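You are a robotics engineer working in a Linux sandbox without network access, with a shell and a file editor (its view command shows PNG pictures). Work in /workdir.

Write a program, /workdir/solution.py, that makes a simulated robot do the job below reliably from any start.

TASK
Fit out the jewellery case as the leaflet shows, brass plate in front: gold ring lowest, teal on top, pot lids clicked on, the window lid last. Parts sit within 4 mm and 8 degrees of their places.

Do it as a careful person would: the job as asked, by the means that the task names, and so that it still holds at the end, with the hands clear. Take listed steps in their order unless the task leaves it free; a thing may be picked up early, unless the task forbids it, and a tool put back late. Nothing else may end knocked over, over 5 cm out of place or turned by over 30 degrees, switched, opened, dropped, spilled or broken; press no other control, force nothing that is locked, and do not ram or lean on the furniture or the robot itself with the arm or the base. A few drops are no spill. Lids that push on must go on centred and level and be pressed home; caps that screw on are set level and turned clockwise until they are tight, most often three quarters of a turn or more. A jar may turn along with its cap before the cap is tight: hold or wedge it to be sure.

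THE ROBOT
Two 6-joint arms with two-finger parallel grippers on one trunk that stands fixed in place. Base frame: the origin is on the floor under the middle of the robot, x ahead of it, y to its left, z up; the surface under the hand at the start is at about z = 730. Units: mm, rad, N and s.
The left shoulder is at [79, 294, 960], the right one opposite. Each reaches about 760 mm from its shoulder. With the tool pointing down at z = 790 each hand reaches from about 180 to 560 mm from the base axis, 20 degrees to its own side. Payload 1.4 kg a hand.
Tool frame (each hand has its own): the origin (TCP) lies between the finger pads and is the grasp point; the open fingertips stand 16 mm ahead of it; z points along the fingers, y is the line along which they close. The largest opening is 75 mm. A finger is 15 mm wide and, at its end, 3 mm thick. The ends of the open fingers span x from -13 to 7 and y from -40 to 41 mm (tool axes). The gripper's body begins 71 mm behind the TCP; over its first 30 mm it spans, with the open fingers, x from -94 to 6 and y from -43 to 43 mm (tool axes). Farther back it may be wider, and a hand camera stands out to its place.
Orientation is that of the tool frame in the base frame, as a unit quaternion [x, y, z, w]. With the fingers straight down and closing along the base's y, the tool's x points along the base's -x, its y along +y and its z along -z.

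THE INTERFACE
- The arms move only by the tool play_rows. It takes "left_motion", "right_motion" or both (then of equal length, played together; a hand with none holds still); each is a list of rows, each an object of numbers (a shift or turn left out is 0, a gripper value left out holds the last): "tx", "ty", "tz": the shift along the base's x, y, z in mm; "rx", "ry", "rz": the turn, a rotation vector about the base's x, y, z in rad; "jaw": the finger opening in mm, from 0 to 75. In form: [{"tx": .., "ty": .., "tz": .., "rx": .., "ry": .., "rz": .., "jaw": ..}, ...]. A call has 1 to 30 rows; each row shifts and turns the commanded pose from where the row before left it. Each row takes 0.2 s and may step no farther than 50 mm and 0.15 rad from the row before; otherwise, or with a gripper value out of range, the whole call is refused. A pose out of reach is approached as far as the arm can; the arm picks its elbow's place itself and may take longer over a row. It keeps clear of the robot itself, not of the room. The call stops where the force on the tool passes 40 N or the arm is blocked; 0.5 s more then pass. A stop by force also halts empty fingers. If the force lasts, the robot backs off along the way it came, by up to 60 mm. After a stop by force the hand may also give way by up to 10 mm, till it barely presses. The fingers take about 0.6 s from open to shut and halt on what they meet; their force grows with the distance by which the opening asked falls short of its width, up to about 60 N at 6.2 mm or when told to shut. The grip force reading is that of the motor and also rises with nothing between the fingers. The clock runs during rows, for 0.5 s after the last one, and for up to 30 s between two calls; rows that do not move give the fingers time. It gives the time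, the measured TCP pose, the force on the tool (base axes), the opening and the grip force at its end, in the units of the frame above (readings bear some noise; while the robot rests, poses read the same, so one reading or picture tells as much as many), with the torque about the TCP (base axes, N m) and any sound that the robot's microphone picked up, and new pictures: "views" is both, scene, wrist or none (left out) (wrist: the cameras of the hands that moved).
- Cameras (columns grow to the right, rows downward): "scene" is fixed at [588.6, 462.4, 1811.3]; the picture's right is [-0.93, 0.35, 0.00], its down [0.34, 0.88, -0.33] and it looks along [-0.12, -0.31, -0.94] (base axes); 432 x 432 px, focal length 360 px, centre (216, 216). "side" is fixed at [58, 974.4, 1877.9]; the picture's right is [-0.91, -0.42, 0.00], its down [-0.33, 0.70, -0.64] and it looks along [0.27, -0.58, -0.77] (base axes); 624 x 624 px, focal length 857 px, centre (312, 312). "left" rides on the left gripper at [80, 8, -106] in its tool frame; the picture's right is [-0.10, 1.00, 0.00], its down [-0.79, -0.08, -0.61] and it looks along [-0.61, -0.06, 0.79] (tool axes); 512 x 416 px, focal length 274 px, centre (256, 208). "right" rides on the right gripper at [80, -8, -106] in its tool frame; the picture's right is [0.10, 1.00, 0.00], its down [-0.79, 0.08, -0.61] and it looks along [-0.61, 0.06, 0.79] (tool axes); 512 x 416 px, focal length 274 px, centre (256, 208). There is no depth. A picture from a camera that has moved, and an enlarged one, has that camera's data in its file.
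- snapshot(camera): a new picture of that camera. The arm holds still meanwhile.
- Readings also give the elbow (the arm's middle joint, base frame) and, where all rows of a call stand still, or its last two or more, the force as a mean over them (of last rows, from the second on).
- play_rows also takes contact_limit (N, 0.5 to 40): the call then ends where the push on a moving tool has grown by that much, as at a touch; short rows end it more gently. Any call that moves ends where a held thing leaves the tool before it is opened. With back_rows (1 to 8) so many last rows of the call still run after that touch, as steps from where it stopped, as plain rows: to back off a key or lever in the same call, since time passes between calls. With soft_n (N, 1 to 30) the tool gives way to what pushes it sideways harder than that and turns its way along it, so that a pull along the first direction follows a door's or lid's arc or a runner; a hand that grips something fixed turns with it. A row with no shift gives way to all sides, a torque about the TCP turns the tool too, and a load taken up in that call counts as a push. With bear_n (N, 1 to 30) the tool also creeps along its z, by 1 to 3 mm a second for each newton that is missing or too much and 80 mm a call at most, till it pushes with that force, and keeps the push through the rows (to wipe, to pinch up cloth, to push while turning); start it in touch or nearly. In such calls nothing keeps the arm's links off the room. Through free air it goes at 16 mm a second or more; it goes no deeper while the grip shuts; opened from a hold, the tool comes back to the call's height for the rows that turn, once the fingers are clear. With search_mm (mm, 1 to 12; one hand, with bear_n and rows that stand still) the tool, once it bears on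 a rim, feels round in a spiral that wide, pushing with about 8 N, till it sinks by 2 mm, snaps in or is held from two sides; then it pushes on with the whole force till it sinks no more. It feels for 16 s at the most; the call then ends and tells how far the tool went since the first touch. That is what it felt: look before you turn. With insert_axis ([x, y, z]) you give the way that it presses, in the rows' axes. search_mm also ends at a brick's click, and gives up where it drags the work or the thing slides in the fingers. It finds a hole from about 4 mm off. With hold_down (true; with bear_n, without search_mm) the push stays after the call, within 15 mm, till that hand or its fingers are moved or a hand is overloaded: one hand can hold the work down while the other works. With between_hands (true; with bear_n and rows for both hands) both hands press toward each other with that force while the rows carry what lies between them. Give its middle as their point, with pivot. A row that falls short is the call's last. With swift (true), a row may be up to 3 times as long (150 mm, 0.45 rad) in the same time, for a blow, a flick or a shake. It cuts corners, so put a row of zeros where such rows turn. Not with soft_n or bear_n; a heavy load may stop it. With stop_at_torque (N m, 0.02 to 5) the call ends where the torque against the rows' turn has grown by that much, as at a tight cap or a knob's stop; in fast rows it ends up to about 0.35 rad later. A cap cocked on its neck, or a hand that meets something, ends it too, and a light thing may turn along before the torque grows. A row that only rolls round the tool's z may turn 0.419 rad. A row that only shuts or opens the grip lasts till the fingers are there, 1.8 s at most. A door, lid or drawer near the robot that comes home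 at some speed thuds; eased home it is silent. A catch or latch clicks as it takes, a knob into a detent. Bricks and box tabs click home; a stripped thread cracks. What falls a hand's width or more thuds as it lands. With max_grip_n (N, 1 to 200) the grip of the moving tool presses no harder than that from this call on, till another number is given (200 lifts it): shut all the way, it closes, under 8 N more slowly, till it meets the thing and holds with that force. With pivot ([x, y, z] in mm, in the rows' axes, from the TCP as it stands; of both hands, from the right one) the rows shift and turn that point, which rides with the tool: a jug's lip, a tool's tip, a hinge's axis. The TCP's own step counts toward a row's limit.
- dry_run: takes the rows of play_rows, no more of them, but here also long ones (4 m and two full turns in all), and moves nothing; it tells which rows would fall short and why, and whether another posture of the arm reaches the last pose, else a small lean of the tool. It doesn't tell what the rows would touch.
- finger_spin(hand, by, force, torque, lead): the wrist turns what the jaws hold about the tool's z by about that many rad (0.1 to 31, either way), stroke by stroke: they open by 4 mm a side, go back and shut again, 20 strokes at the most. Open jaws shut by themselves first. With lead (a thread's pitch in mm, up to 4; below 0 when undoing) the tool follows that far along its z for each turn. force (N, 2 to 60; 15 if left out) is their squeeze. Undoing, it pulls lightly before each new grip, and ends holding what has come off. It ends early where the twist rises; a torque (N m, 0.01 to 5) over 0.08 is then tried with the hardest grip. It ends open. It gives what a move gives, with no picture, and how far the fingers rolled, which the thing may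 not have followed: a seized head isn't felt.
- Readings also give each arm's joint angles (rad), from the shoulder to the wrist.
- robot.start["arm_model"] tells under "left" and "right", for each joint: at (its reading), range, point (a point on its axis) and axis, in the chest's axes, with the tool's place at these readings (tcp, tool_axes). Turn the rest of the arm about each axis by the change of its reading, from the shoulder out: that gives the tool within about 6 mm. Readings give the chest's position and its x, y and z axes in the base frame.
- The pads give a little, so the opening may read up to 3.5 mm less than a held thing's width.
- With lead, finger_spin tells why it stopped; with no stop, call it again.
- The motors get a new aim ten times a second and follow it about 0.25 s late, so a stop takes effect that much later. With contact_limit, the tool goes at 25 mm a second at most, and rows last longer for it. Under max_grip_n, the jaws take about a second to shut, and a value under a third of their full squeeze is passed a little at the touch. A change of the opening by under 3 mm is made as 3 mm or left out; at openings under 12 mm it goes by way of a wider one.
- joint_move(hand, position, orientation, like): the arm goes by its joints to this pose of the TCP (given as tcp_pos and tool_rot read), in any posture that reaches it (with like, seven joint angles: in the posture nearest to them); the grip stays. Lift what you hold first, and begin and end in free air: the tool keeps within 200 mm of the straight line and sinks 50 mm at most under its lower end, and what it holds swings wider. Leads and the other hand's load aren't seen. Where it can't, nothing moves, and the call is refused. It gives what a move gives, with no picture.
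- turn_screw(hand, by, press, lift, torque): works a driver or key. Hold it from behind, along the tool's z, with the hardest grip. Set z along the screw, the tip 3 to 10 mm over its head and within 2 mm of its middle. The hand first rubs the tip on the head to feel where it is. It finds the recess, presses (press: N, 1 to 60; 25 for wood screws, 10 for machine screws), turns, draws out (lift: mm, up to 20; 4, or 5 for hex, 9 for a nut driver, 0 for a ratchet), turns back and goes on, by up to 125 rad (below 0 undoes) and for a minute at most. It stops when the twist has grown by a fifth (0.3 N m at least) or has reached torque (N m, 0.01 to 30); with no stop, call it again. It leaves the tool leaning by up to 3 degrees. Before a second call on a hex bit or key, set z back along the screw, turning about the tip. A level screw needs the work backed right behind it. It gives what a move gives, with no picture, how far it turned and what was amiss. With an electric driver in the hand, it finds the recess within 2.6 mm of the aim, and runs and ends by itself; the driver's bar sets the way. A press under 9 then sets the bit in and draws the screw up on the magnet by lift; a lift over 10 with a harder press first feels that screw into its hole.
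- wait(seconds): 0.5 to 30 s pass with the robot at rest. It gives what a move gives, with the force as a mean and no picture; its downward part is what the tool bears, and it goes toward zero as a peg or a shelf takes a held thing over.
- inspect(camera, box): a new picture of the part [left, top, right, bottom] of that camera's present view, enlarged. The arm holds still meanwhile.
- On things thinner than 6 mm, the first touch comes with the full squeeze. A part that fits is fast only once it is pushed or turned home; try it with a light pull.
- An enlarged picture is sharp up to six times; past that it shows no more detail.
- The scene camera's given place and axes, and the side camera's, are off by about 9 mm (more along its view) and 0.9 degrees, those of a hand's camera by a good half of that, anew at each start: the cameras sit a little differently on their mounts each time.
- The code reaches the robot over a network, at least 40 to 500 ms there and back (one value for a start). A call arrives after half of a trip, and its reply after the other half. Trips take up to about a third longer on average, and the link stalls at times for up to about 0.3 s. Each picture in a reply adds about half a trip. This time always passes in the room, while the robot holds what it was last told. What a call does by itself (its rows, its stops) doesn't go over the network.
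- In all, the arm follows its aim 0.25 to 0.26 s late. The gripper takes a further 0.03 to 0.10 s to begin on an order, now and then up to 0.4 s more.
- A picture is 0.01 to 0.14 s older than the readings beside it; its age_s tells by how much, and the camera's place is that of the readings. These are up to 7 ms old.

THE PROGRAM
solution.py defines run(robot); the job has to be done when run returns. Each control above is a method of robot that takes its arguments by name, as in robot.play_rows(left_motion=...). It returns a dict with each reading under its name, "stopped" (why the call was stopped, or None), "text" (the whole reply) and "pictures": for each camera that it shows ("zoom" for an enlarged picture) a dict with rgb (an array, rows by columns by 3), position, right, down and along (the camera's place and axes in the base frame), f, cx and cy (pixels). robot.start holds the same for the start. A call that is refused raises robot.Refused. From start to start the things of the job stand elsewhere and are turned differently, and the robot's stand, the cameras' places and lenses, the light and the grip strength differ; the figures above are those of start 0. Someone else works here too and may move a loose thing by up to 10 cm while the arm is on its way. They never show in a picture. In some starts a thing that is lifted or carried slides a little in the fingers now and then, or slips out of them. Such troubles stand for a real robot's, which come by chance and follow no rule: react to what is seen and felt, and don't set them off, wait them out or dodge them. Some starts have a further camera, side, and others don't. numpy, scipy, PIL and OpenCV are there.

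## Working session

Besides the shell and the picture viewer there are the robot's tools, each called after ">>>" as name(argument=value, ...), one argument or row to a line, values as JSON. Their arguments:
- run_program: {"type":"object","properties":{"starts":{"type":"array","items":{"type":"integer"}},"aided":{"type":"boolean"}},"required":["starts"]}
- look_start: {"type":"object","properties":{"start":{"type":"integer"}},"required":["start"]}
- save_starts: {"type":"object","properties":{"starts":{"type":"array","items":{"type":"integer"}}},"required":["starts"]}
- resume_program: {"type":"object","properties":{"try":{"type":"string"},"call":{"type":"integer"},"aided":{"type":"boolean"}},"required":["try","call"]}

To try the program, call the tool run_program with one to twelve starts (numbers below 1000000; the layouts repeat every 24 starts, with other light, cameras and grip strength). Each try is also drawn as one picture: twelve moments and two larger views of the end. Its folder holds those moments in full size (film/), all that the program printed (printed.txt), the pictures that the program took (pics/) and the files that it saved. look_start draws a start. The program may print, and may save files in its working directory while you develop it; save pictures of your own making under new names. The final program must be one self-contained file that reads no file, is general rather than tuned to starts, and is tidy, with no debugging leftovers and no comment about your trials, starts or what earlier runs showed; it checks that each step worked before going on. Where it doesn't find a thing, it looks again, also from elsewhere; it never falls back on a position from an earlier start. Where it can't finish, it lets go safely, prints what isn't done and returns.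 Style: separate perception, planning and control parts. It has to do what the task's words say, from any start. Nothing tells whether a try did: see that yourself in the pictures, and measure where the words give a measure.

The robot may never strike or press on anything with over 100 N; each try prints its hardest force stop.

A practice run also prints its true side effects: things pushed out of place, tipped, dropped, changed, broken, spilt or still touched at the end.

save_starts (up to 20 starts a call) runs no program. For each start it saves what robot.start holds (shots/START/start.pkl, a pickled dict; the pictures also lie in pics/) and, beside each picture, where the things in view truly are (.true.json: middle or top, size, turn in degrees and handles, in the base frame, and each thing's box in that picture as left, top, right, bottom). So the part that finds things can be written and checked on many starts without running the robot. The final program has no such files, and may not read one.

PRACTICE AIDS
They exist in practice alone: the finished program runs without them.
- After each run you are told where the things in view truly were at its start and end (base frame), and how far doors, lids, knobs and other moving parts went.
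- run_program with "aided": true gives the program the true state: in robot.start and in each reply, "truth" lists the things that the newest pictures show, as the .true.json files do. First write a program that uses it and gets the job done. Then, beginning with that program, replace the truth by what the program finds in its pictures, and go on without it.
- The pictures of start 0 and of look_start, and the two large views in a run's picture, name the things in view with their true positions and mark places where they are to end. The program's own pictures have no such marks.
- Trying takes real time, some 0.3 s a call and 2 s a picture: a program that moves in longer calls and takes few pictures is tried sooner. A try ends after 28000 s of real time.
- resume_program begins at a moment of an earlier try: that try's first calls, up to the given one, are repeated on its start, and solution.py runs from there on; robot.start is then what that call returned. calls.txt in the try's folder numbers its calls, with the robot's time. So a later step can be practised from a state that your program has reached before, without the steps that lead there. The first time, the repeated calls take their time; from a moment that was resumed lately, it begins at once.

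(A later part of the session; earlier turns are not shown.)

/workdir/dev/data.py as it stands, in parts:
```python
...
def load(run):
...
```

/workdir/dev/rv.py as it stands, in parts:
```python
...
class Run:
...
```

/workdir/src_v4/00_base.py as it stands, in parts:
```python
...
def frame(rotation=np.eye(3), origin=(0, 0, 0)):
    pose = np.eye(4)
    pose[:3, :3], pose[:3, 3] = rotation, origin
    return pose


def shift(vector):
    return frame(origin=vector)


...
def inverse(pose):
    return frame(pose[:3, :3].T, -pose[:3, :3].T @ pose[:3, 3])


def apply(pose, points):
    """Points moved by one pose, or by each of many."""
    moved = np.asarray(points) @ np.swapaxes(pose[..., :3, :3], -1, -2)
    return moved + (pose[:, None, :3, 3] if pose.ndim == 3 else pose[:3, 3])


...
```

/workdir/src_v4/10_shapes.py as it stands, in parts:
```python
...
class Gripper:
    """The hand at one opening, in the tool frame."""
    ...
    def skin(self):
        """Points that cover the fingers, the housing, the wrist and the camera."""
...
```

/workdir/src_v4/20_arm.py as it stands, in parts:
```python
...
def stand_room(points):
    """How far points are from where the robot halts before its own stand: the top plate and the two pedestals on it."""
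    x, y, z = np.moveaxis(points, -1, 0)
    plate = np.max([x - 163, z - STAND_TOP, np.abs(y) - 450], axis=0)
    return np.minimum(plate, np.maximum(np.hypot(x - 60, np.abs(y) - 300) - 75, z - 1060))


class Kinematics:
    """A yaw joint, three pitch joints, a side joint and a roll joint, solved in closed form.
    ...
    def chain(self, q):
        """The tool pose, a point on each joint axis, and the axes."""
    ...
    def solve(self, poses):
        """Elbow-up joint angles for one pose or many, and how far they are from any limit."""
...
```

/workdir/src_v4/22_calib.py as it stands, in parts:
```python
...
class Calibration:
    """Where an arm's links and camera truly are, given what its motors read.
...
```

```bash
cd /workdir; grep -n " plan \|TROUBLE\|GIVE" runs/039_start158/out.txt | cut -c1-200 | tail -50; wc -l runs/039_start158/out.txt
```

```text
45:30|  plan long divider L w5 o25 s1/0 h0 t0 c0.3
47:32|  plan long divider L w5 o25 s0/0 h0 t0 c0.3
105:91|  plan short divider L w5 o25 s8/8 h0 t0 c0.2
168:145|  plan short divider L w5 o25 s0/1 h0 t0 c0.1
231:210|  plan ring roll R w21 o41 s1/0 halt(309,-280)t0 c7.6
246:233|  plan ring roll L w21 o41 s38/41 h0 t18 c4.4
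249:236|  plan ring roll L w21 o41 s36/41 h0 t18 c4.4
299:285|  plan ring post L w15 o35 s1/12 h0 t12 c0.1
303:286|  plan ring post L w15 o35 s1/12 h0 t12 c0.1
349:335|  plan pillow R w44 o64 s39/38 h6 t8 c4.8
387:382|  plan ring roll R w21 o41 s30/30 halt(362,198)t0 c5.6
404:409|  plan ring roll L w21 o41 s15/19 h0 t13 c1.7
407:412|  plan ring roll L w21 o41 s14/19 h0 t13 c1.7
454:464|  plan ring roll R w71 o75 s42/40 halt(318,229)t0 c14.7
472:495|  plan ring roll L w21 o41 s15/15 h16 t0 c5.4
530:547|  plan gold ring L w24 o44 s16/15 h3 t0 c1.3
566:581|  plan silver ring L w24 o44 s15/14 h0 t0 c0.3
603:622|  plan teal ring L w24 o44 s16/14 h0 t0 c0.3
638:661|  plan green pot L w44 o64 s23/11 h0 t12 c0.8
682:704|  plan red pot R w44 o64 s30/35 h0 t12 c1.9
727:757|  plan white pot L w44 o64 s38/26 h0 t12 c1.5
764:803|  plan green pot lid L w44 o64 s23/22 h0 t0 c1.2
812:853|  plan red pot lid L w44 o64 s0/0 h0 t0 c0.4
861:902|  plan white pot lid L w44 o64 s30/30 h0 t0 c1.8
996:1017| TROUBLE the white pot lid does not go in
1001:1026| TROUBLE the white pot lid does not come off its pot
1029:1055| TROUBLE the white pot has come down on the wall of its seat
1057:1083| TROUBLE the white pot has come down on the wall of its seat
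1111:1146| TROUBLE no arm can take the white pot to its place
1116:1152| TROUBLE no arm can take the white pot to its place
1121:1158| TROUBLE no arm can take the white pot to its place
1126:1164| TROUBLE no arm can take the white pot to its place
1131:1170| TROUBLE no arm can take the white pot to its place
1136:1176| TROUBLE no arm can take the white pot to its place
1141:1182| TROUBLE no arm can take the white pot to its place
1146:1188| TROUBLE no arm can take the white pot to its place
1151:1194| TROUBLE no arm can take the white pot to its place
1152:1194| TROUBLE the white pot could not be brought to its place (no arm can take the white pot to its place)
1173:1220| TROUBLE no arm can take the white pot lid to its place
1195:1248| TROUBLE no arm can take the white pot lid to its place
1217:1276| TROUBLE no arm can take the white pot lid to its place
1222:1283| TROUBLE no arm can take the white pot lid to its place
1227:1289| TROUBLE no arm can take the white pot lid to its place
1232:1295| TROUBLE no arm can take the white pot lid to its place
1237:1301| TROUBLE no arm can take the white pot lid to its place
1242:1307| TROUBLE no arm can take the white pot lid to its place
1247:1313| TROUBLE no arm can take the white pot lid to its place
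1248:1313| GIVE UP the white pot lid could not be brought to its place (no arm can take the white pot lid to its place)
1249 runs/039_start158/out.txt
```

```bash
cd /workdir; cat dev/rv.py; sed -n 505,525p runs/039_start165/out.txt | cut -c1-200; sed -n 520,532p runs/039_start165/calls.txt | cut -c1-400; sed -n 420,440p runs/039_start165/out.txt | cut -c1-200
```

```text
"""helpers to replay kept views"""
exec(open('/workdir/dev/lib.py').read())
_src=open('/workdir/dev/harness.py').read()
exec(_src[_src.index('def scene_from'):_src.index('def light')])
class Run:
    def __init__(s,name):
        s.d=glob.glob(f'/workdir/runs/{name}*')[0];s.K=pickle.load(open(s.d+'/kept.pkl','rb'))
        s.P=[(f[:-5]+'.png',json.load(open(f))) for f in sorted(glob.glob(s.d+'/pics/*.json'),key=lambda f:(int(f.split('/')[-1].split('_')[0]),f)) if '/000_' not in f]
    def entry(s,call):
        tag,c,vs,st,gr=min(s.K,key=lambda k:abs(k[1]-call));views=[]
        frac=c/s.K[-1][1]
        for vc,cam,f,ce,hands in vs:
            cands=[(abs(i/len(s.P)-frac)*60+norm(np.array(j['position'])-cam[:3,3])/10+1e3*(abs(j['f']-f)+abs(j['cx']-.5-ce[0])+abs(j['cy']-.5-ce[1])>.3),i) for i,(p,j) in enumerate(s.P)]
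            i=min(cands)[1];p,j=s.P[i];j=dict(j,rgb=cv2.imread(p)[:,:,::-1]);views.append(View(j,cam,[Body(Gripper(g),q) for q,g in hands]));views[-1].file=p
        return tag,views,scene_from(st),gr
507|  examine ring roll left 83 113 [-2.5  0.1 -0.5  0.0  0.9  0.1] 0.18
507| === 7 ring roll  sim 943 real 2034 cpu 171
507|  plan ring roll R w21 o41 s39/45 halt(247,191)t0 c11.1
509|   spot ring roll 76 97 [-2.0  1.5 -2.4 -0.4  0.3 -0.6]
512|   spot ring roll 68 112 [ 0.2 -0.1 -0.1  0.3 -0.7  0.1]
512|    trim 0 [ 0.4 -0.7 -0.7  4.7 -9.5  2.9]
513|    sink 12.0 [  0.7  -0.5   1.0   7.6 -12.4   3.4] 2.6
514|    sink 4.3 [  0.8   0.1   1.7  10.3 -13.9   6.7] 3.4
515|    sink 3.3 [-3.4 -1.4 -3.3  2.2 13.3  5.9] 3.1
516|    sink 0.2 [-0.5 -0.6  0.1  7.2  2.9  3.8] 2.0
517|   gap 20.1 of 21 28.5
520|   load 62 54 [  4.6   0.2   7.1   6.1 213.9  -2.1] gap 20.1
520|  replan ring roll R w21 o41 s45/57 halt(247,191)t0 c10.5
521|   load 70 52 [-0.2  0.1  0.4  2.2  0.2  5.8] gap 20.1
523|    sink 19.1 [ 0.0  0.7  0.5 -2.3  3.2  0.0] 3.7
524|    sink 16.2 [-0.4 -0.2 -1.1 -8.9  5.9  0.6] 4.4
525|    sink 16.1 [ -0.6  -1.1  -3.8 -14.3   1.4   5.4] 6.0
526|    sink 15.8 [ -1.0  -1.8  -2.7 -18.2   3.5   5.4] 7.5
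528|    TEXT stopped in row 1 (right hand): the arm was blocked; the commanded pose is now the measured one ['stopped in row 1 (right hand): the arm was blocked; the commanded pose is now the measured
528|    restart right [ 241.1  201.4  818.0]
529| TROUBLE the right arm stopped: stopped in row 1 (right hand): the arm was blocked; the commanded pose is now the measured one
520 984.7 s play_rows
521 997.4 s play_rows
522 1000.0 s play_rows
523 1001.2 s play_rows
524 1002.4 s play_rows
525 1003.6 s play_rows
526 1004.8 s play_rows
527 1005.8 s play_rows
528 1007.3 s play_rows
529 1008.1 s joint_move
530 1009.5 s play_rows
531 1010.3 s joint_move
532 1011.8 s play_rows
406|  examine pillow right 64 142 [ 0.2 -0.4 -0.2 -1.3 -0.3 -0.4] 0.17
406| === 6 ring roll  sim 780 real 1711 cpu 147
406|  plan ring roll R w21 o41 s22/23 halt(248,206)t0 c4.9
407|   spot ring roll 71 104 [ 3.3  1.6  3.0 -2.2 -0.6  0.3]
407|   spot ring roll 73 94 [ 4.7 -1.9  1.0 -1.7  0.4  0.4]
410|   spot ring roll 72 160 [-1.9  3.5 -3.2  0.8  0.8  0.0]
411|    trim 1 [-0.1 -1.3  0.3 -7.3  7.7 -3.8]
412|    sink 14.2 [ 0.2 -1.2 -0.9 -5.5  3.9 -0.8] 2.6
413|    sink 4.8 [  3.3   1.6   3.5  12.3 -10.3   1.2] 2.2
414|    sink -0.3 [ 1.6  0.2  0.3 10.5 -3.1  3.8] 3.0
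415|   gap 20.1 of 21 28.7
418|   load 61 82 [ -2.6   0.1   0.6   0.5 -20.5  -2.3] gap 20.1
420|    sink 17.7 [-0.7  0.8  1.4  4.6  6.8  1.6] 2.1
421|    sink 13.1 [ 0.2  1.5  0.6  7.7  1.9  2.8] 1.1
422|    sink 11.2 [ 0.8  1.7 -2.1  8.4 -1.3  1.8] 3.8
423|    sink 10.8 [ 0.9  1.6 -3.6  7.8 -2.1  1.8] 5.0
424|    sink 10.9 [ 0.6  0.8 -3.1  6.2 -1.4  1.8] 6.2
425|    sink 10.2 [ 0.7  1.0 -2.3  6.1 -1.4  1.8] 7.8
428|    TEXT stopped in row 2 (right hand): the arm was blocked; the commanded pose is now the measured one ['stopped in row 2 (right hand): the arm was blocked; the commanded pose is now the measured
428|    restart right [ 237.8  253.7  798.2]
429| TROUBLE the right arm stopped: stopped in row 2 (right hand): the arm was blocked; the commanded pose is now the measured one
```

```bash
cd /workdir; cat dev/harness.py | head -120; ls runs/039_start165 runs/039_start165/film; sed -n 1,60p src/10_shapes.py
```

```text
import time,pickle,base64,traceback,zlib,os
np.set_printoptions(precision=1,suppress=True,linewidth=220,floatmode='fixed',sign=' ')
_out=open('out.txt','w');_t0=time.time();_kept=[];_creeps=[];_hops=[];_R=None;os.makedirs('k',exist_ok=True)
def log(*a): print('%d|'%(_R.calls if _R else 0),*a,file=_out,flush=True)
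PARTCAP=600;TIMECAP=9000
class Proxy:
    def __init__(s,robot,start,calls): s.r=robot;s.start=start;s.Refused=robot.Refused;s.calls=s.mark=calls;s.time=0;s.truth={}
    def __getattr__(s,n):
        def f(**k):
            s.calls+=1
            if s.calls-s.mark>PARTCAP or time.time()-_t0>TIMECAP: log('CAP');raise Stop
            r=getattr(s.r,n)(**k);s.time=r.get('time',s.time)
            for p in (r.get('pictures') or {}).values(): p['call']=s.calls
            extra=[l[:260] for l in r['text'].split('\n') if l.strip() and not l.startswith(('picture','left joints allow','right joints allow','time:','stops so far','left_','right_','chest '))]
            if n not in('inspect','snapshot') and (r.get('stopped') or extra): log('   TEXT',r.get('stopped'),extra)
            if r.get('truth'): s.truth=r['truth']
            return r
        return f
_vi=View.__init__
def _vinit(s,picture,camera,hands=()): _vi(s,picture,camera,hands);s.call=picture.get('call',0)
View.__init__=_vinit
def keep(tag,views,bodies):
    ims=[]
    for v in views:
        im=np.ascontiguousarray(v.rgb[:,:,::-1])
        for b in bodies:
            if not v.sees(apply(b.pose,b.shape.ridges[::7,:3])).any(): continue
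            for p in v.outline(b.shape,b.pose,[o for o in bodies if o is not b],spacing=6).pixels: cv2.circle(im,tuple(int(round(c*16)) for c in p),10,(0,255,255),-1,cv2.LINE_AA,4)
        cv2.putText(im,'%d %s'%(v.call,tag),(3,410),0,.5,(255,255,255),1);ims.append(im)
    while len(ims)>2 and len(ims)%3: ims.append(ims[0]*0)
    cv2.imwrite('k/%04d.jpg'%_R.calls,np.vstack([np.hstack(ims[i:i+3]) for i in range(0,len(ims),3)]),[1,88])
    _kept.append((tag,_R.calls,[(v.call,v.camera,v.focal,v.centre,[(h.pose,h.shape.gap) for h in v.hands]) for v in views],scene_state(_J.scene),[h.grasp and tuple(h.grasp) for h in _J.hands]))
def describe(m,p,sc):
    t=p.pose@m.start@m.grasp.pose;g=(m.release if m.halt else destination(sc,p)@m.release)
    rel='halt(%d,%d)t%d'%(*g[:2,3],tilt_of(g)/DEG) if m.halt else 'h%d t%d'%(lowest(p.shape,m.release)+.5,tilt_of(m.release)/DEG+.5)
    mis=min(norm(difference(m.start@tw,np.eye(4))[3:]) for tw in p.kind.twins)/DEG
    return '%s w%d o%d s%d/%d%s %s c%.1f'%(m.hand.side[0].upper(),m.grasp.width,m.opening,np.arccos(min(1,-t[2,2]))/DEG+.5,np.arccos(min(1,-(g@m.grasp.pose)[2,2]))/DEG+.5,' mis%d'%mis if mis>1 else '',rel,m.cost)
def scene_state(sc): return dict(case=sc.case,table=sc.table,rack=sc.rack and sc.rack.pose,parts=[(p.name,p.place,p.pose,p.inside,[sc.parts.index(o) for o in p.onto],p.racked) for p in sc.parts])
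def scene_from(st):
    sc=Scene(st['case']);sc.table=st['table'];sc.rack=None if st['rack'] is None else Body(RACK,st['rack']);pool=sc.parts;sc.parts=[]
    for name,place,pose,inside,onto,*racked in st['parts']:
        p=next(q for q in pool if q.name==name);pool.remove(p);p.pose=pose;p.inside=inside;p.racked=racked[0] if racked else 'divider' in name
        if p.kind is ROLL: p.place=place
        sc.parts.append(p)
    for p,t in zip(sc.parts,st['parts']): p.onto=[sc.parts[k] for k in t[4]]
    return sc
def light(r): return {k:v for k,v in r.items() if k not in('pictures','truth')}
class Stop(Exception): pass
def checkpoint(job,part):
    if part.inside: return
    k=job.scene.parts.index(part)
    start=light(_R.start);start['pictures']={s:{a:b for a,b in _R.start['pictures'][s].items() if a!='rgb'} for s in('left','right')}
    st=dict(start=start,calls=_R.calls,scene=scene_state(job.scene),busy=[h in job.busy for h in job.hands],
            hands=[dict(kicks=h.kicks,command=h.command,heading=h.heading,motor=h.motor,aim=h.aim,slack=h.slack,reply=light(h.reply),dev=h.calibration.deviations,terms=h.friction.terms,spread=h.friction.spread) for h in job.hands])
    pickle.dump(st,open('ck%d.pkl'%k,'wb'));pickle.dump(_kept,open('kept.pkl','wb'));pickle.dump(_hops,open('hops.pkl','wb'))
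    log('=== %d %s  sim %d real %d cpu %d'%(k,part.name,_R.time,time.time()-_t0,time.process_time()))
    _R.mark=_R.calls
    if k>=STOP: raise Stop
def run(robot):
    global _R,_J
    st=pickle.loads(zlib.decompress(base64.b64decode(STATE))) if STATE else None
    if st:
        for p in st['start']['pictures'].values(): p['rgb']=np.zeros((416,512,3),np.uint8)
    _R=Proxy(robot,st['start'] if st else robot.start,st['calls'] if st else 0);_J=job=Job(_R)
    if st:
        job.scene=scene_from(st['scene']);job.busy={h for h,b in zip(job.hands,st['busy']) if b}
        for h,d in zip(job.hands,st['hands']):
            h.motor,h.aim,h.slack,h.reply,h.picture=d['motor'],d['aim'],d['slack'],d['reply'],None;h.command=d.get('command',h.kinematics.pose(d['aim']));h.calibration.adopt(d['dev']);h.kicks=d.get('kicks',h.kicks);h.heading=d.get('heading',STILL);h.friction.terms,h.friction.spread=d['terms'],d['spread']
    try:
        if 'experiment' in globals(): experiment(job)
        else:
            try: job.do()
            except Trouble as t: log('GIVE UP',t);print('GIVE UP',t)
            job.withdraw()
    except Stop: print('dev stop')
    except Exception: log(traceback.format_exc());print(traceback.format_exc()[-300:])
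    log('END sim %d real %d cpu %d'%(_R.time,time.time()-_t0,time.process_time()));pickle.dump(_kept,open('kept.pkl','wb'));pickle.dump(_hops,open('hops.pkl','wb'))
runs/039_start165:
calls.txt
ck0.pkl
ck1.pkl
ck2.pkl
ck3.pkl
ck4.pkl
ck5.pkl
ck6.pkl
ck7.pkl
film
film.png
hops.pkl
k
kept.pkl
out.txt
pics
printed.txt
solution.py

runs/039_start165/film:
00_0s.png
01_40s.png
02_65s.png
03_105s.png
04_187s.png
05_267s.png
06_332s.png
07_462s.png
08_644s.png
09_841s.png
10_934s.png
11_1042s.png

# ============================================================================ models of the things

class Shape:
    """A rigid shape with its origin in the middle of its foot.

    Its solid is a union of rounded blocks and of tubes about z. What a camera can see of it is
    listed as ridges: points along a line, the line's direction, and the radius with which the
    surface curves round that line (zero for a sharp edge).
    """

    STEP = 2.0

    def __init__(self):
        self.blocks, self.tubes = [], []
        self.ridges = np.zeros((0, 7))

    def _add(self, points, tangents, radius):
        points, tangents = np.broadcast_arrays(np.atleast_2d(points), np.atleast_2d(tangents))
        self.ridges = np.vstack([self.ridges, np.c_[points, unit(tangents), np.full(len(points), radius)]])
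        return self

    def line(self, *corners, radius=0.0):
        for a, b in itertools.pairwise(np.array(corners, float)):
            count = max(1, int(norm(b - a) / self.STEP))
            self._add(a + np.outer(np.arange(count) + 0.5, b - a) / count, b - a, radius)
        return self

    def arc(self, centre, size, first=X, second=Y, angle=2 * np.pi, radius=0.0):
        count = max(8, int(size * angle / self.STEP * 1.5))
        angles = (np.arange(count)[:, None] + 0.5) * angle / count
        return self._add(centre + size * (np.cos(angles) * first + np.sin(angles) * second),
                         np.cos(angles) * second - np.sin(angles) * first, radius)

    def circle(self, size, z, radius=0.0):
        return self.arc(Z * z, size, radius=radius)

    def ball(self, centre, radius):
        return self._add(centre, grid(*[span(1, 1)] * 3)[14:], radius)

    def rectangle(self, x, y, z):
        return self.line((-x, -y, z), (x, -y, z), (x, y, z), (-x, y, z), (-x, -y, z))

    def block(self, low, high, radius=0.0, edges=False):
        low, high = np.minimum(low, high) + radius, np.maximum(low, high) - radius
        self.blocks.append(((low + high) / 2, (high - low) / 2, radius))
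        if edges:
            corners = grid(*zip(low, high))
            for a, b in itertools.combinations(corners, 2):
                if np.count_nonzero(a - b) == 1:
                    self.line(a, b, radius=radius)
            for corner in corners if radius else ():
                self.ball(corner, radius)
        return self

    def tube(self, inner, outer, bottom, top):
        self.tubes.append((inner or -outer, outer, bottom, top))
        return self.line(Z * bottom, Z * top, radius=outer)

    @cached_property
```

```bash
cd /workdir; grep -n "class Gripper" -A62 src/10_shapes.py; cat dev/lib.py | head -40
```

```text
170:class Gripper:
171-    """The hand at one opening, in the tool frame."""
172-
173-    # Along a finger: z, x of its back edge, and its inner and outer face beyond half the opening.
174-    PROFILE = np.array([[-71, -94, 2.7, 26], [-54, -94, 2.7, 25.5], [-50, -80, 2.5, 23.8], [-38, -57, 1.9, 18.7],
175-                        [-28, -42.8, 1.4, 14.5], [-16, -32.7, 0.8, 9.5], [-9, -26.8, 0.45, 7.05],
176-                        [-2, -20.85, 0.1, 5.95], [8, -12.7, 0, 4.15], [15.8, -5.2, 0, 2.75]])
177-    FRONT, TIP, EYE = 6.0, 15.8, (80, 0, -106)
178-    bounds = np.array([-94, -66, -150]), np.array([FRONT, 66, TIP])
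179-
180-    def __init__(self, gap):
181-        self.gap = gap
182-
183-    def hides(self, points, eye):
184-        return _ray_depth(self, points, eye) < 1.0
185-
186-    def distance(self, points):
187-        x, y, z = np.moveaxis(points, -1, 0)
188-        back, inner, outer = (np.interp(z, self.PROFILE[:, 0], column) for column in self.PROFILE.T[1:])
189-        side = np.abs(y) - self.gap / 2
190-        fingers = reduce(np.maximum, [x - self.FRONT, back - x, z - self.TIP, -72 - z, inner - side, side - outer])
191-        housing = reduce(np.maximum, [x - self.FRONT, -94 - x, z + 53, np.abs(y) - 45])
192-        return np.minimum(fingers, housing)
193-
194-    def edges(self):
195-        """The edges of the open fingers that the hand's own camera sees."""
196-        shape = Shape()
197-        z, back, inner, outer = self.PROFILE[3:].T
198-        for sign in (1, -1):
199-            def y(beyond):
200-                return sign * (self.gap / 2 + beyond)
201-            shape.line(*zip(np.full(len(z), self.FRONT), y(outer), z), (self.FRONT, y(0), self.TIP),
202-                       *list(zip(back, y(inner), z))[:0:-1])
203-            shape.line((self.FRONT, y(0.2), 0), (self.FRONT, y(2.75), -38))
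204-        return shape
205-
206-    def skin(self):
207-        """Points that cover the fingers, the housing, the wrist and the camera."""
208-        z = np.r_[np.arange(self.TIP, -20, -4), np.arange(-22, -72, -8)]
209-        back, inner, outer = (np.interp(z, self.PROFILE[:, 0], column) for column in self.PROFILE.T[1:])
210-        points = [np.c_[self.FRONT + share * (back - self.FRONT), sign * (self.gap / 2 + face), z]
211-                  for share in (0, 0.25, 0.5, 0.75, 1) for face in (inner, outer) for sign in (1, -1)]
212-        points.append(grid(np.linspace(-94, self.FRONT, 6), span(45, 15), [-54, -90]))
213-        points.append(grid([-75, -44, -13], [-30, 0, 30], [-130, -180, -230, -270]))
214-        points.append(grid([20, 45], [-12, 12], [-112]))
215-        points.append(grid([70, 85, 100], [-22, 0, 22], [-100, -115, -132]))
216-        return np.vstack(points)
217-
import glob,pickle,sys,time,json
for _f in sorted(glob.glob('/workdir/src/*.py')): exec(compile(open(_f).read(),_f,'exec'))
def log(*a): print(*a)
np.set_printoptions(precision=1,suppress=True,linewidth=200)
def draw(view,items,k=2,box=None):
    im=cv2.resize(np.ascontiguousarray(view.rgb[:,:,::-1]),None,fx=k,fy=k,interpolation=cv2.INTER_CUBIC)
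    for o in items:
        for p in (o.pixels if hasattr(o,'pixels') else o): cv2.circle(im,tuple(int(round(((c+.5)*k-.5)*16)) for c in p),14,(0,255,255),-1,cv2.LINE_AA,4)
    if box is not None:
        b=(np.array(box)*k).astype(int).clip(0);im=im[b[1]:b[3],b[0]:b[2]]
    return im
def mont(ims,cols,f='/workdir/tmp/m.png',w=None):
    if w: ims=[cv2.resize(i,(w,max(1,i.shape[0]*w//i.shape[1])),interpolation=cv2.INTER_AREA if w<i.shape[1] else cv2.INTER_CUBIC) for i in ims]
    H=max(i.shape[0] for i in ims);W=max(i.shape[1] for i in ims)
    ims=[np.pad(i,((0,H-i.shape[0]+2),(0,W-i.shape[1]+2),(0,0))) for i in ims]
    while len(ims)%cols: ims.append(ims[0]*0)
    cv2.imwrite(f,np.vstack([np.hstack(ims[i:i+cols]) for i in range(0,len(ims),cols)]))
def label(im,t):
    im=np.ascontiguousarray(im);cv2.putText(im,t,(3,14),0,.5,(0,0,0),3);cv2.putText(im,t,(3,14),0,.5,(255,255,255),1);return im
def bundle(make,x0,xsig,groups,iters=4,reach=3,log=print):
    """groups: list of dict(views=[(view,arg,others)],pose,expected,prior); make(x,arg)->Shape"""
    x=np.array(x0,float);n=len(x);xsig=np.array(xsig,float)
    for it in range(iters):
        rc=reach[it] if np.ndim(reach) else reach
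        H=np.diag(xsig**-2);b=H@(np.array(x0)-x);parts=[];res=[]
        for g in groups:
            A=[];T=[];W=[]
            for v,arg,others in g['views']:
                o=v.outline(make(x,arg),g['pose'],others)
                if len(o.points)<5: continue
                off,w=v.edges_near(o.pixels,o.normals,rc);sg=rc/2-.55
                ag=w*np.exp(-.5*(off/sg)**2);sh=ag/(ag.sum(1,keepdims=True)+.15);ww=sh.sum(1);t=(sh*off).sum(1)/(ww+1e-9)
                Jp=v.sensitivity(o.points,o.normals,g['pose'][:3,3]);Jx=np.zeros((len(t),n))
                for k in range(n):
                    xx=x.copy();xx[k]+=1e-3;o2=v.outline(make(xx,arg),g['pose'],others)
                    d=o2.pixels[None]-o.pixels[:,None];j=norm(d,axis=2).argmin(1);d=d[np.arange(len(j)),j]
                    Jx[:,k]=np.where(norm(d,axis=1)<.05,(d*o.normals).sum(1)/1e-3,0)
                A.append(np.c_[Jx,Jp]);T.append(t);W.append(ww);res.append((t,ww))
            if not A: parts.append(None);continue
            A=np.vstack(A);T=np.concatenate(T);W=np.concatenate(W)/1.4**2
```

View /workdir/runs/039_start165/film/11_1042s.png

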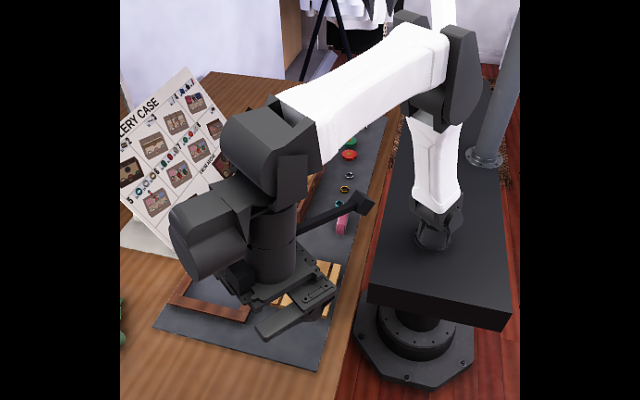

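```bash
cd /workdir; cat > tmp/b.py <<'E'
exec(open('/workdir/dev/rv.py').read())
r=Run('039_start165')
st=pickle.load(open(r.d+'/ck7.pkl','rb'))
kin=Kinematics(st['start'],'right');kl=Kinematics(st['start'],'left')
print(kin.base,kl.base, kin.links)
import re
def show(T,name):
    q,room=kin.solve(T);pose,pts,_=kin.chain(q)
    sk=apply(T,Gripper(30).skin());sr=stand_room(sk);i=sr.argmin()
    print(name,'q',np.round(q,2).tolist(),'room %.2f'%room,'standroom %.1f'%sr[i],'at',sk[i],'tool pt',Gripper(30).skin()[i])
    print('   z axis',np.round(T[:3,2],2).tolist(),'x axis',np.round(T[:3,0],2).tolist());print('   joints',pts[2:].round().tolist())
for j in glob.glob(r.d+'/pics/*right.json'): pass
for k in r.K:
    if 415<k[1]<450 or k[1]>515: print(k[0],k[1])
P=[(p,j) for p,j in r.P if 'right' in p]
for p,j in P[-8:]: print(p,j['position'],j['along'])
print(st['hands'][0]['reply']['left_tcp_pos'],st['hands'][0]['reply']['left_elbow'])
for p,j in P[-1:]+[P[-5]]:
    cam=frame(np.array([j['right'],j['down'],j['along']]).T,j['position'])
    T=cam@inverse(Calibration(kin,st['start'],'right').mount)
    print(T[:3,3])
    for t in ([241.1,201.4,818.0],[237.8,253.7,798.2],[236.1,248.3,869.5]):
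        if abs(t[1]-T[1,3])<25:
            T2=T.copy();T2[:3,3]=t;show(T2,str(t))
E
python3 tmp/b.py
```

```text
[  60. -300.  960.] [ 60. 300. 960.] [[ 19.9   0.    0. ]
 [  0.1  -0.  264. ]
 [-60.    0.  245. ]
 [  0.1  -0.   74.1]
 [ 44.    0.  166.2]]
/workdir/runs/039_start165/pics/437_right.png [445.6, -31.1, 878.5] [0.1886, 0.781, -0.5954]
/workdir/runs/039_start165/pics/446_right.png [445.7, -31.2, 875.1] [0.1871, 0.7749, -0.6038]
/workdir/runs/039_start165/pics/452_right.png [407.6, 16.3, 967.5] [0.1999, 0.7214, -0.6631]
/workdir/runs/039_start165/pics/454_right.png [399.3, -141.1, 898.0] [0.6978, 0.6268, -0.3466]
/workdir/runs/039_start165/pics/466_right.png [238.3, 128.0, 915.9] [-0.041, 0.9337, -0.3557]
/workdir/runs/039_start165/pics/560_right.png [444.4, -99.0, 869.7] [0.9753, -0.2127, -0.0604]
/workdir/runs/039_start165/pics/571_right.png [244.6, 80.5, 873.5] [-0.0605, 0.9979, 0.0234]
/workdir/runs/039_start165/pics/573_right.png [249.0, 68.3, 855.5] [-0.0781, 0.9695, 0.2327]
[478.4, 219.9, 847.0] [270.9, 300.1, 1142.0]
[239.6 197.4 885.9]
[241.1, 201.4, 818.0] q [1.13, 0.7, 2.04, -0.73, -0.38, -0.25] room 0.81 standroom 27.6 at [190.6 141.  900.7] tool pt [-54.  45. -90.]
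   z axis [0.02, 0.91, -0.41] x axis [0.06, -0.41, -0.91]
   joints [[142.0, -128.0, 1161.0], [206.0, 7.0, 958.0], [234.0, 67.0, 925.0], [234.0, 67.0, 925.0]]
[492.5 -58.6 851.4]
```

```bash
cd /workdir; sed -i 's/for p,j in P\[-1:\]+\[P\[-5\]\]/for p,j in P[-1:]+[P[-4]]/; s/<25:/<60:/' tmp/b.py; python3 tmp/b.py | tail -14; grep -l "was blocked" runs/*/out.txt; grep -h -A1 "was blocked" runs/0[23]*/out.txt | grep restart | awk '{print $3,$4,$5,$6,$7}' | head -70
```

```text
   joints [[144.0, -94.0, 1129.0], [206.0, 58.0, 937.0], [231.0, 120.0, 906.0], [231.0, 120.0, 906.0]]
[236.1, 248.3, 869.5] q [1.18, 0.67, 1.82, -0.47, -0.33, -0.23] room 1.06 standroom 26.0 at [189.  204.5 901.1] tool pt [-14.  45. -54.]
   z axis [0.02, 0.91, -0.41] x axis [0.06, -0.41, -0.91]
   joints [[130.0, -130.0, 1167.0], [204.0, 52.0, 1009.0], [229.0, 114.0, 977.0], [229.0, 114.0, 977.0]]
[233.8 252.  868.1]
[241.1, 201.4, 818.0] q [1.22, 0.81, 1.4, 0.39, -0.12, -0.36] room 0.96 standroom 25.3 at [188.3 235.4 898.4] tool pt [-74.  45. -54.]
   z axis [0.07, 0.53, -0.85] x axis [0.06, -0.85, -0.52]
   joints [[133.0, -103.0, 1143.0], [214.0, 115.0, 1045.0], [227.0, 151.0, 982.0], [227.0, 151.0, 982.0]]
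[237.8, 253.7, 798.2] q [1.26, 1.04, 1.04, 0.51, -0.1, -0.33] room 0.60 standroom 20.8 at [183.8 304.7 889.1] tool pt [-94.  45. -54.]
   z axis [0.07, 0.53, -0.85] x axis [0.06, -0.85, -0.52]
   joints [[137.0, -64.0, 1093.0], [212.0, 167.0, 1025.0], [224.0, 204.0, 962.0], [224.0, 204.0, 962.0]]
[236.1, 248.3, 869.5] q [1.26, 0.94, 0.94, 0.71, -0.1, -0.33] room 0.50 standroom 32.2 at [188.  214.2 908.2] tool pt [  6.  45. -54.]
   z axis [0.07, 0.53, -0.85] x axis [0.06, -0.85, -0.52]
   joints [[132.0, -78.0, 1115.0], [210.0, 162.0, 1096.0], [222.0, 198.0, 1033.0], [222.0, 198.0, 1033.0]]
runs/024_start0/out.txt
runs/024_start12/out.txt
runs/024_start22/out.txt
runs/024_start3/out.txt
runs/031_start25/out.txt
runs/039_start165/out.txt
left [ 501.3 165.2 793.4]
left [ 503.1 166.9 790.6]
left [ 503.0 163.8 794.1]
left [ 499.9 161.4 795.6]
left [ 457.8 55.5 790.9]
left [ 457.9 56.6 784.5]
left [ 459.6 132.2 786.5]
left [ 461.1 129.8 791.8]
left [ 459.8 129.9 790.9]
left [ 548.1 39.7 793.0]
left [ 548.1 38.4 793.3]
left [ 550.5 40.9 792.7]
left [ 552.5 36.6 791.8]
left [ 558.3 38.1 800.0]
left [ 564.7 40.2 800.4]
left [ 568.1 37.9 794.3]
left [ 573.4 35.8 799.8]
left [ 452.2 61.6 786.3]
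left [ 451.4 62.0 785.6]
right [ 451.8 133.4 788.1]
right [ 454.8 138.1 793.1]
right [ 452.8 138.3 790.3]
right [ 455.1 134.9 791.2]
right [ 455.4 134.3 791.9]
right [ 450.2 133.3 782.8]
right [ 502.0 101.7 795.5]
right [ 501.4 102.1 794.0]
right [ 502.5 101.6 793.6]
right [ 502.3 102.0 793.3]
right [ 237.8 253.7 798.2]
right [ 237.7 253.3 798.1]
right [ 237.7 253.1 797.8]
right [ 236.8 250.5 853.9]
right [ 236.4 249.3 860.5]
right [ 236.2 248.6 869.6]
right [ 236.1 248.3 869.5]
right [ 241.1 201.4 818.0]
right [ 241.0 201.3 817.8]
right [ 241.0 201.2 817.7]
right [ 240.9 201.2 817.7]
right [ 241.0 201.2 817.7]
right [ 241.0 201.2 817.7]
right [ 241.0 201.3 817.8]
right [ 241.0 201.3 817.8]
right [ 241.0 201.3 817.9]
right [ 241.0 201.4 817.9]
right [ 241.0 201.4 817.9]
right [ 241.0 201.4 817.9]
```

```bash
cd /workdir; cat > tmp/b2.py <<'E'
exec(open('/workdir/dev/lib.py').read())
rows=[]
for d in sorted(glob.glob('/workdir/runs/03[0-9]_*')):
    try: K=pickle.load(open(d+'/kept.pkl','rb'))
    except Exception: continue
    for tag,c,vs,st,gr in K:
        if not tag.startswith(('pick','hover')): continue
        T,g=vs[0][4][0]
        for dz in ([0,-15] if tag.startswith('pick') else [0]):
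            sk=apply(shift(dz*Z)@T,Gripper(g).skin());x,y,z=sk.T
            plate=np.maximum(x-163,z-876).min();ped=np.maximum(np.hypot(x-60,np.abs(y)-300)-75,z-1060).min()
            rows.append((plate,ped,d[14:],c,tag,T[:3,3].round().tolist(),round(g),dz))
for r in sorted(rows)[:25]: print('%.1f %.1f'%r[:2],*r[2:])
print()
for r in sorted(rows,key=lambda r:r[1])[:15]: print('%.1f %.1f'%r[:2],*r[2:])
E
python3 tmp/b2.py; grep -h "halt(" runs/03[4-9]_*/out.txt | grep " plan" | grep -o "[LR] w.*halt([0-9-]*,[0-9-]*)" | sed 's/w.*halt//' | sort -t'(' -k2 -n | uniq | head -40 | tr '\n' ' '
```

```text
6.7 66.0 032_start57 180 pick short divider [210.0, 438.0, 796.0] 26 -15
6.7 66.0 032_start57 180 pick short divider [210.0, 438.0, 796.0] 26 0
7.8 60.1 038_start135 290 pick ring roll [237.0, -101.0, 771.0] 56 -15
7.8 60.1 038_start135 290 pick ring roll [237.0, -101.0, 771.0] 56 0
8.1 64.6 039_start154 444 pick ring roll [319.0, -198.0, 791.0] 41 -15
8.1 64.6 039_start154 444 pick ring roll [319.0, -198.0, 791.0] 41 0
13.0 39.2 039_start165 309 hover ring roll [232.0, -195.0, 855.0] 75 0
14.3 52.7 038_start135 286 hover ring roll [237.0, -109.0, 849.0] 75 0
14.4 82.1 039_start165 233 hover ring post [213.0, 130.0, 904.0] 75 0
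14.4 112.1 034_start107 287 pick ring roll [318.0, -209.0, 788.0] 41 -15
14.4 112.1 034_start107 287 pick ring roll [318.0, -209.0, 788.0] 41 0
14.5 45.9 038_start141 313 hover ring roll [237.0, -194.0, 843.0] 75 0
14.5 60.3 038_start135 287 hover ring roll [237.0, -100.0, 848.0] 75 0
14.5 27.9 032_start57 272 pick ring post [212.0, 251.0, 791.0] 35 -15
15.0 68.1 032_start57 177 hover short divider [212.0, 440.0, 904.0] 74 0
15.0 68.8 039_start165 232 hover ring post [219.0, 141.0, 906.0] 75 0
15.5 40.1 038_start141 312 hover ring roll [231.0, -194.0, 866.0] 75 0
15.5 34.7 039_start165 308 hover ring roll [225.0, -195.0, 878.0] 75 0
15.6 3.8 032_start57 262 hover ring post [214.0, 242.0, 913.0] 75 0
17.7 109.0 034_start107 284 hover ring roll [316.0, -216.0, 828.0] 75 0
17.7 85.2 038_start141 239 pick ring post [211.0, 135.0, 793.0] 35 -15
17.7 68.2 034_start112 147 hover short divider [245.0, 382.0, 826.0] 75 0
18.9 56.2 032_start55 209 hover ring post [245.0, 260.0, 825.0] 75 0
19.2 36.2 032_start57 269 hover ring post [214.0, 250.0, 827.0] 75 0
19.6 85.6 034_start112 936 pick white pot lid [308.0, -284.0, 766.0] 64 -15

15.6 3.8 032_start57 262 hover ring post [214.0, 242.0, 913.0] 75 0
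29.5 27.9 032_start57 272 pick ring post [212.0, 251.0, 791.0] 35 0
14.5 27.9 032_start57 272 pick ring post [212.0, 251.0, 791.0] 35 -15
15.5 34.7 039_start165 308 hover ring roll [225.0, -195.0, 878.0] 75 0
19.2 36.2 032_start57 269 hover ring post [214.0, 250.0, 827.0] 75 0
13.0 39.2 039_start165 309 hover ring roll [232.0, -195.0, 855.0] 75 0
15.5 40.1 038_start141 312 hover ring roll [231.0, -194.0, 866.0] 75 0
14.5 45.9 038_start141 313 hover ring roll [237.0, -194.0, 843.0] 75 0
21.3 50.1 034_start107 661 pick teal ring [295.0, 243.0, 755.0] 44 0
21.3 50.1 034_start107 661 pick teal ring [295.0, 243.0, 755.0] 44 -15
33.8 51.4 039_start151 296 hover ring roll [305.0, -286.0, 826.0] 75 0
38.5 52.1 032_start55 268 hover ring roll [304.0, -290.0, 828.0] 75 0
14.3 52.7 038_start135 286 hover ring roll [237.0, -109.0, 849.0] 75 0
27.2 53.4 039_start151 250 pick ring post [244.0, 263.0, 791.0] 35 0
22.2 53.4 039_start151 250 pick ring post [244.0, 263.0, 791.0] 35 -15
R (224,-197) R (227,-197) R (247,191) R (248,206) R (249,206) R (258,173) R (264,265) R (293,302) L (307,633) R (309,-280) R (309,156) R (317,171) R (318,229) R (320,222) R (321,-113) R (326,-185) R (346,275) R (350,-3) R (353,4) R (355,184) R (355,199) R (357,4) R (358,0) R (358,20) R (360,272) R (362,186) R (362,198) R (362,47) R (362,48) R (363,141) R (365,272) R (365,273) R (382,221) R (383,180) R (397,146) R (398,-134) R (399,-59) R (399,-60) L (400,215) R (400,215) 
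```

```bash
cd /workdir; grep -n "halt(249,206)\|halt(258,173)\|halt(264,265)\|halt(293,302)\|halt(224,-197)\|halt(227,-197)" runs/0*/out.txt | cut -c1-160; sed -n 861,1120p runs/039_start158/out.txt | grep -v "poise\|sink\|trim\|  case\|  onto" | cut -c1-150
```

```text
runs/034_start111/out.txt:304:291|  plan ring roll R w71 o75 s28/48 halt(293,302)t12 c11.7
runs/034_start112/out.txt:373:366|  plan ring roll R w21 o41 s13/15 halt(258,173)t0 c4.6
runs/034_start112/out.txt:382:382|  replan ring roll R w21 o41 s17/13 mis7 halt(258,173)t0 c4.5
runs/034_start112/out.txt:472:487|  plan ring roll R w21 o41 s37/38 halt(258,173)t0 c11.1
runs/034_start112/out.txt:474:489|  plan ring roll R w21 o41 s36/38 halt(258,173)t0 c10.9
runs/038_start141/out.txt:313:286|  plan ring roll R w21 o41 s1/0 halt(227,-197)t0 c5.4
runs/038_start141/out.txt:317:287|  plan ring roll R w21 o41 s1/0 halt(227,-197)t0 c5.4
runs/038_start141/out.txt:431:415|  plan ring roll R w21 o41 s22/23 halt(249,206)t0 c4.9
runs/038_start141/out.txt:438:421|  plan ring roll R w21 o41 s21/23 halt(249,206)t0 c4.9
runs/038_start141/out.txt:445:427|  plan ring roll R w21 o41 s21/23 halt(249,206)t0 c4.9
runs/038_start141/out.txt:453:435|  plan ring roll R w21 o41 s21/23 halt(249,206)t0 c4.9
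runs/038_start141/out.txt:460:441|  plan ring roll R w21 o41 s21/23 halt(249,206)t0 c4.9
runs/038_start141/out.txt:467:447|  plan ring roll R w21 o41 s21/23 halt(249,206)t0 c4.9
runs/038_start141/out.txt:475:455|  plan ring roll R w21 o41 s21/23 halt(249,206)t0 c4.9
runs/038_start141/out.txt:482:461|  plan ring roll R w21 o41 s21/23 halt(249,206)t0 c4.9
runs/038_start141/out.txt:489:467|  plan ring roll R w21 o41 s22/23 halt(249,206)t0 c4.9
runs/038_start141/out.txt:497:475|  plan ring roll R w21 o41 s22/23 halt(249,206)t0 c4.9
runs/038_start141/out.txt:504:481|  plan ring roll R w21 o41 s21/23 halt(249,206)t0 c4.9
runs/038_start141/out.txt:511:487|  plan ring roll R w21 o41 s21/23 halt(249,206)t0 c4.9
runs/038_start141/out.txt:519:495|  plan ring roll R w21 o41 s21/23 halt(249,206)t0 c4.9
runs/038_start141/out.txt:526:501|  plan ring roll R w21 o41 s21/23 halt(249,206)t0 c4.9
runs/038_start141/out.txt:533:507|  plan ring roll R w21 o41 s21/23 halt(249,206)t0 c4.9
runs/038_start141/out.txt:541:515|  plan ring roll R w21 o41 s21/23 halt(249,206)t0 c4.9
runs/038_start141/out.txt:548:521|  plan ring roll R w21 o41 s21/23 halt(249,206)t0 c4.9
runs/038_start141/out.txt:555:527|  plan ring roll R w21 o41 s21/23 halt(249,206)t0 c4.9
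runs/038_start141/out.txt:563:535|  plan ring roll R w21 o41 s21/23 halt(249,206)t0 c4.9
runs/038_start141/out.txt:570:541|  plan ring roll R w21 o41 s21/23 halt(249,206)t0 c4.9
runs/038_start141/out.txt:577:547|  plan ring roll R w21 o41 s21/23 halt(249,206)t0 c4.9
runs/038_start141/out.txt:585:555|  plan ring roll R w21 o41 s21/23 halt(249,206)t0 c4.9
runs/038_start141/out.txt:592:561|  plan ring roll R w21 o41 s21/23 halt(249,206)t0 c4.9
runs/038_start141/out.txt:599:567|  plan ring roll R w21 o41 s21/23 halt(249,206)t0 c4.9
runs/038_start141/out.txt:607:575|  plan ring roll R w21 o41 s21/23 halt(249,206)t0 c4.9
runs/038_start141/out.txt:614:581|  plan ring roll R w21 o41 s21/23 halt(249,206)t0 c4.9
runs/038_start141/out.txt:621:587|  plan ring roll R w21 o41 s21/23 halt(249,206)t0 c4.9
runs/038_start141/out.txt:629:595|  plan ring roll R w21 o41 s22/23 halt(249,206)t0 c4.9
runs/038_start141/out.txt:636:601|  plan ring roll R w21 o41 s21/23 halt(249,206)t0 c4.9
runs/038_start141/out.txt:643:607|  plan ring roll R w21 o41 s21/23 halt(249,206)t0 c4.9
runs/038_start141/out.txt:651:615|  plan ring roll R w21 o41 s22/23 halt(249,206)t0 c4.9
runs/038_start141/out.txt:658:621|  plan ring roll R w21 o41 s21/23 halt(249,206)t0 c4.9
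runs/038_start141/out.txt:665:627|  plan ring roll R w21 o41 s21/23 halt(249,206)t0 c4.9
runs/038_start141/out.txt:673:635|  plan ring roll R w21 o41 s21/23 halt(249,206)t0 c4.9
runs/038_start141/out.txt:680:641|  plan ring roll R w21 o41 s21/23 halt(249,206)t0 c4.9
runs/038_start141/out.txt:687:647|  plan ring roll R w21 o41 s21/23 halt(249,206)t0 c4.9
runs/039_start151/out.txt:624:672|  plan ring roll R w21 o41 s37/38 halt(264,265)t0 c9.2
runs/039_start165/out.txt:309:283|  plan ring roll R w21 o41 s0/0 halt(224,-197)t0 c5.4
902|  plan white pot lid L w44 o64 s30/30 h0 t0 c1.8
903|   spot white pot lid 78 112 [-0.8  0.0 -0.1  0.3  0.0 -0.2]
906|   spot white pot lid 55 208 [ 0.9 -1.1 -0.6 -0.8 -0.5  0.5]
910|   gap 42.3 of 44 54.1
913|   helper [-243.0 -156.0  125.6]
918|   load 39 418 [ -1.0  -0.1  -0.7 -14.9  -9.3  13.8] gap 42.3
918|   line up [  3.8  -1.2 -35.6  -6.4 -68.6   0.5]
925|   load 52 368 [ 0.6  0.0 -0.9  1.6  7.3 -1.7] gap 42.3
929|   load 53 404 [ 0.1  0.0 -0.2  0.8  4.2 -0.9] gap 42.3
935|   load 52 384 [-0.1 -0.0  0.1 -0.8 -2.8  0.8] gap 42.3
939|   load 52 400 [ 0.1  0.0 -0.1  1.0  2.3 -1.0] gap 42.3
945|   load 50 405 [-0.1  0.0  0.1 -1.7 -2.2  1.7] gap 42.3
952|   load 51 396 [ 0.1 -0.0 -0.2  0.6  2.3 -0.6] gap 42.3
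955|   swung 3.5 of 4.0 [ 2.4 -0.2  3.5 -0.2 -0.4 -0.0] 2.3
961|   load 49 251 [-0.2 -0.1 -0.4 -5.0 26.5  5.4] gap 42.3
961|   GATE white pot lid 6 try 0 to -1.0: 3.2 3.9 [  0.2  -1.0   3.2  11.4 -39.1  -0.2]
966|   load 47 394 [  0.2   0.1   0.5   8.2 -27.2  -8.4] gap 42.3
970|   load 44 393 [-0.3  0.1  0.4  1.2 -2.1 -1.3] gap 42.3
975|   load 45 396 [-0.0  0.0  0.0  0.1  0.7 -0.1] gap 42.3
979|   load 44 398 [ 0.2 -0.1 -0.3  1.3  3.3 -1.3] gap 42.3
984|   load 43 397 [ 0.1 -0.0 -0.1 -1.9  0.7  2.0] gap 42.3
987|   swung -0.1 of 4.0 [-1.2  2.4 -0.1  0.8 -0.7  0.0] 2.9
993|   load 49 397 [-0.4  0.0  0.5  4.1 -8.1 -4.2] gap 42.3
993|   GATE white pot lid 6 try 1 to -1.0: 6.4 6.7 [  3.3  -5.6   6.4   2.9 -17.3  -0.1]
1000|   load 47 390 [ 0.8  0.2 -1.3  0.5 10.0 -0.5] gap 42.3
1008|   load 46 398 [-0.5 -0.2  0.9 -1.6 -3.3  1.7] gap 42.3
1011|   swung 0.1 of 4.0 [-0.8  1.0  0.1  0.1 -0.7  0.0] 3.2
1017|   load 45 355 [ -0.5  -0.1   0.8   2.6 -11.3  -2.6] gap 42.3
1017|   GATE white pot lid 6 try 2 to -1.0: 6.5 7.3 [  4.6  -3.2   6.5 -43.6 -21.8  -0.3]
1017| TROUBLE the white pot lid does not go in
1022|   helper [-117.0 -337.1  143.7]
1026|   load 43 454 [ 1.7  0.4 -2.7 -1.4 18.6  1.4] gap 42.3
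1026| TROUBLE the white pot lid does not come off its pot
1031|   load 33 308 [-0.1  0.3  0.2 -8.2 31.5  9.2] gap 42.3
1031|   line up [  1.4  -1.1 -19.1 -41.4 -15.4   3.7]
1034|   load 31 296 [-2.0 -0.4  2.6 -2.4 -8.1  2.7] gap 42.3
1034|   line up [-2.3  2.2  0.4 -0.1 11.1  1.7]
1047|   load 37 235 [ 0.5  0.4 -0.8 -0.6 -4.0  0.7] gap 42.3
1047|   GATE white pot 50 try 0 to 6.0: 6.8 11.3 [ 1.3  0.6  6.8 -0.7 -5.9 -0.8]
1047|   line up [-1.3 -0.6 -0.7  0.7  5.9  0.8]
1055|   load 37 227 [-0.2 -0.2  0.3  2.5  0.2 -2.8] gap 42.3
1055|   GATE white pot 3 try 0 to -1.0: 2.3 6.5 [  6.5  -2.2   2.3 -14.9 -14.1   0.0]
1055| TROUBLE the white pot has come down on the wall of its seat
1059|   load 32 294 [ 0.3 -0.3 -0.2  3.1  5.9 -3.4] gap 42.3
1059|   line up [  2.3  -0.8 -18.1  -6.7 -16.5  -1.5]
1063|   load 32 297 [-1.4  0.0  1.8 -5.2 -5.3  5.7] gap 42.3
1063|   line up [-2.0  1.6  0.3 -1.0 10.3  1.7]
1075|   load 37 232 [ 2.4 -0.1 -3.1  7.5  7.0 -8.3] gap 42.3
1075|   GATE white pot 50 try 0 to 6.0: 7.8 12.9 [-1.9  2.3  7.8 15.6 15.7  0.1]
1075|   line up [  1.9  -2.3  -1.8 -15.6 -15.7  -0.1]
1083|   load 36 240 [ 0.6  0.4 -0.9 -2.4  1.3  2.7] gap 42.3
1083|   GATE white pot 3 try 0 to -1.0: 2.9 7.5 [  5.4  -1.7   2.9   6.6 -14.2  -3.3]
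1083| TROUBLE the white pot has come down on the wall of its seat
1087|   load 33 289 [-1.4  0.1  1.8 -2.9 -2.8  3.3] gap 42.3
1087|   line up [ -0.7  -0.2 -17.2  -6.5  -4.2   0.3]
1091|   load 34 296 [-2.0 -0.5  2.7 -1.8 -8.9  2.0] gap 42.3
1091|   line up [-2.4  3.1  1.5  9.3 10.8  0.3]
1104|   load 35 242 [ 2.6  0.0 -3.3  7.4 10.0 -8.3] gap 42.3
1104|   GATE white pot 50 try 0 to 6.0: 9.6 15.2 [-1.7  3.5  9.6 21.2 45.5  3.9]
1104|   line up [  1.8  -3.5  45.1 -21.2 -45.5  -3.9]
1109|   load 31 293 [-2.0 -0.1  2.6 -4.6 -6.4  5.1] gap 42.3
1109|   line up [-1.9  2.4 -0.8 -0.8 11.6  1.9]
1123|   load 39 219 [ 0.7  0.0 -0.9  2.9 -2.4 -3.2] gap 42.3
1123|   GATE white pot 50 try 1 to 6.0: 6.4 11.3 [-1.0  0.9  6.4  6.5 29.3  3.7]
1123|   line up [  1.0  -0.9  -0.3  -6.5 -29.3  -3.7]
1133|   load 43 218 [-0.8 -0.1  0.9 -2.4 -3.2  2.6] gap 42.3
1133|   GATE white pot 3 try 0 to -1.0: 1.0 5.4 [ 3.9 -3.9  1.0 -1.6 -1.0  0.1]
1138|   load 42 261 [-0.7  0.0  0.9 -1.4 -3.5  1.5] gap 42.3
1138|   NESTED along 26.6 across 1.2
1144|  examine white pot left 60 136 [-15.2  13.9  -5.3   1.0   0.6   0.0] 5.06
1146|  examine white pot left 56 272 [-15.4  13.4  -5.0  -0.1   0.9   0.0] 5.05
1146| TROUBLE no arm can take the white pot to its place
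1150|  examine white pot left 62 137 [-14.9  13.7  -5.5  -0.2   0.0  -0.0] 5.05
1152|  examine white pot left 60 265 [-15.2  13.3  -4.9  -0.4   0.4   0.0] 5.05
1152| TROUBLE no arm can take the white pot to its place
1156|  examine white pot left 61 130 [-15.4  13.5  -6.0   0.5   0.9   0.0] 5.03
1158|  examine white pot left 62 258 [-15.1  13.4  -4.9  -0.2   0.2   0.0] 5.05
```

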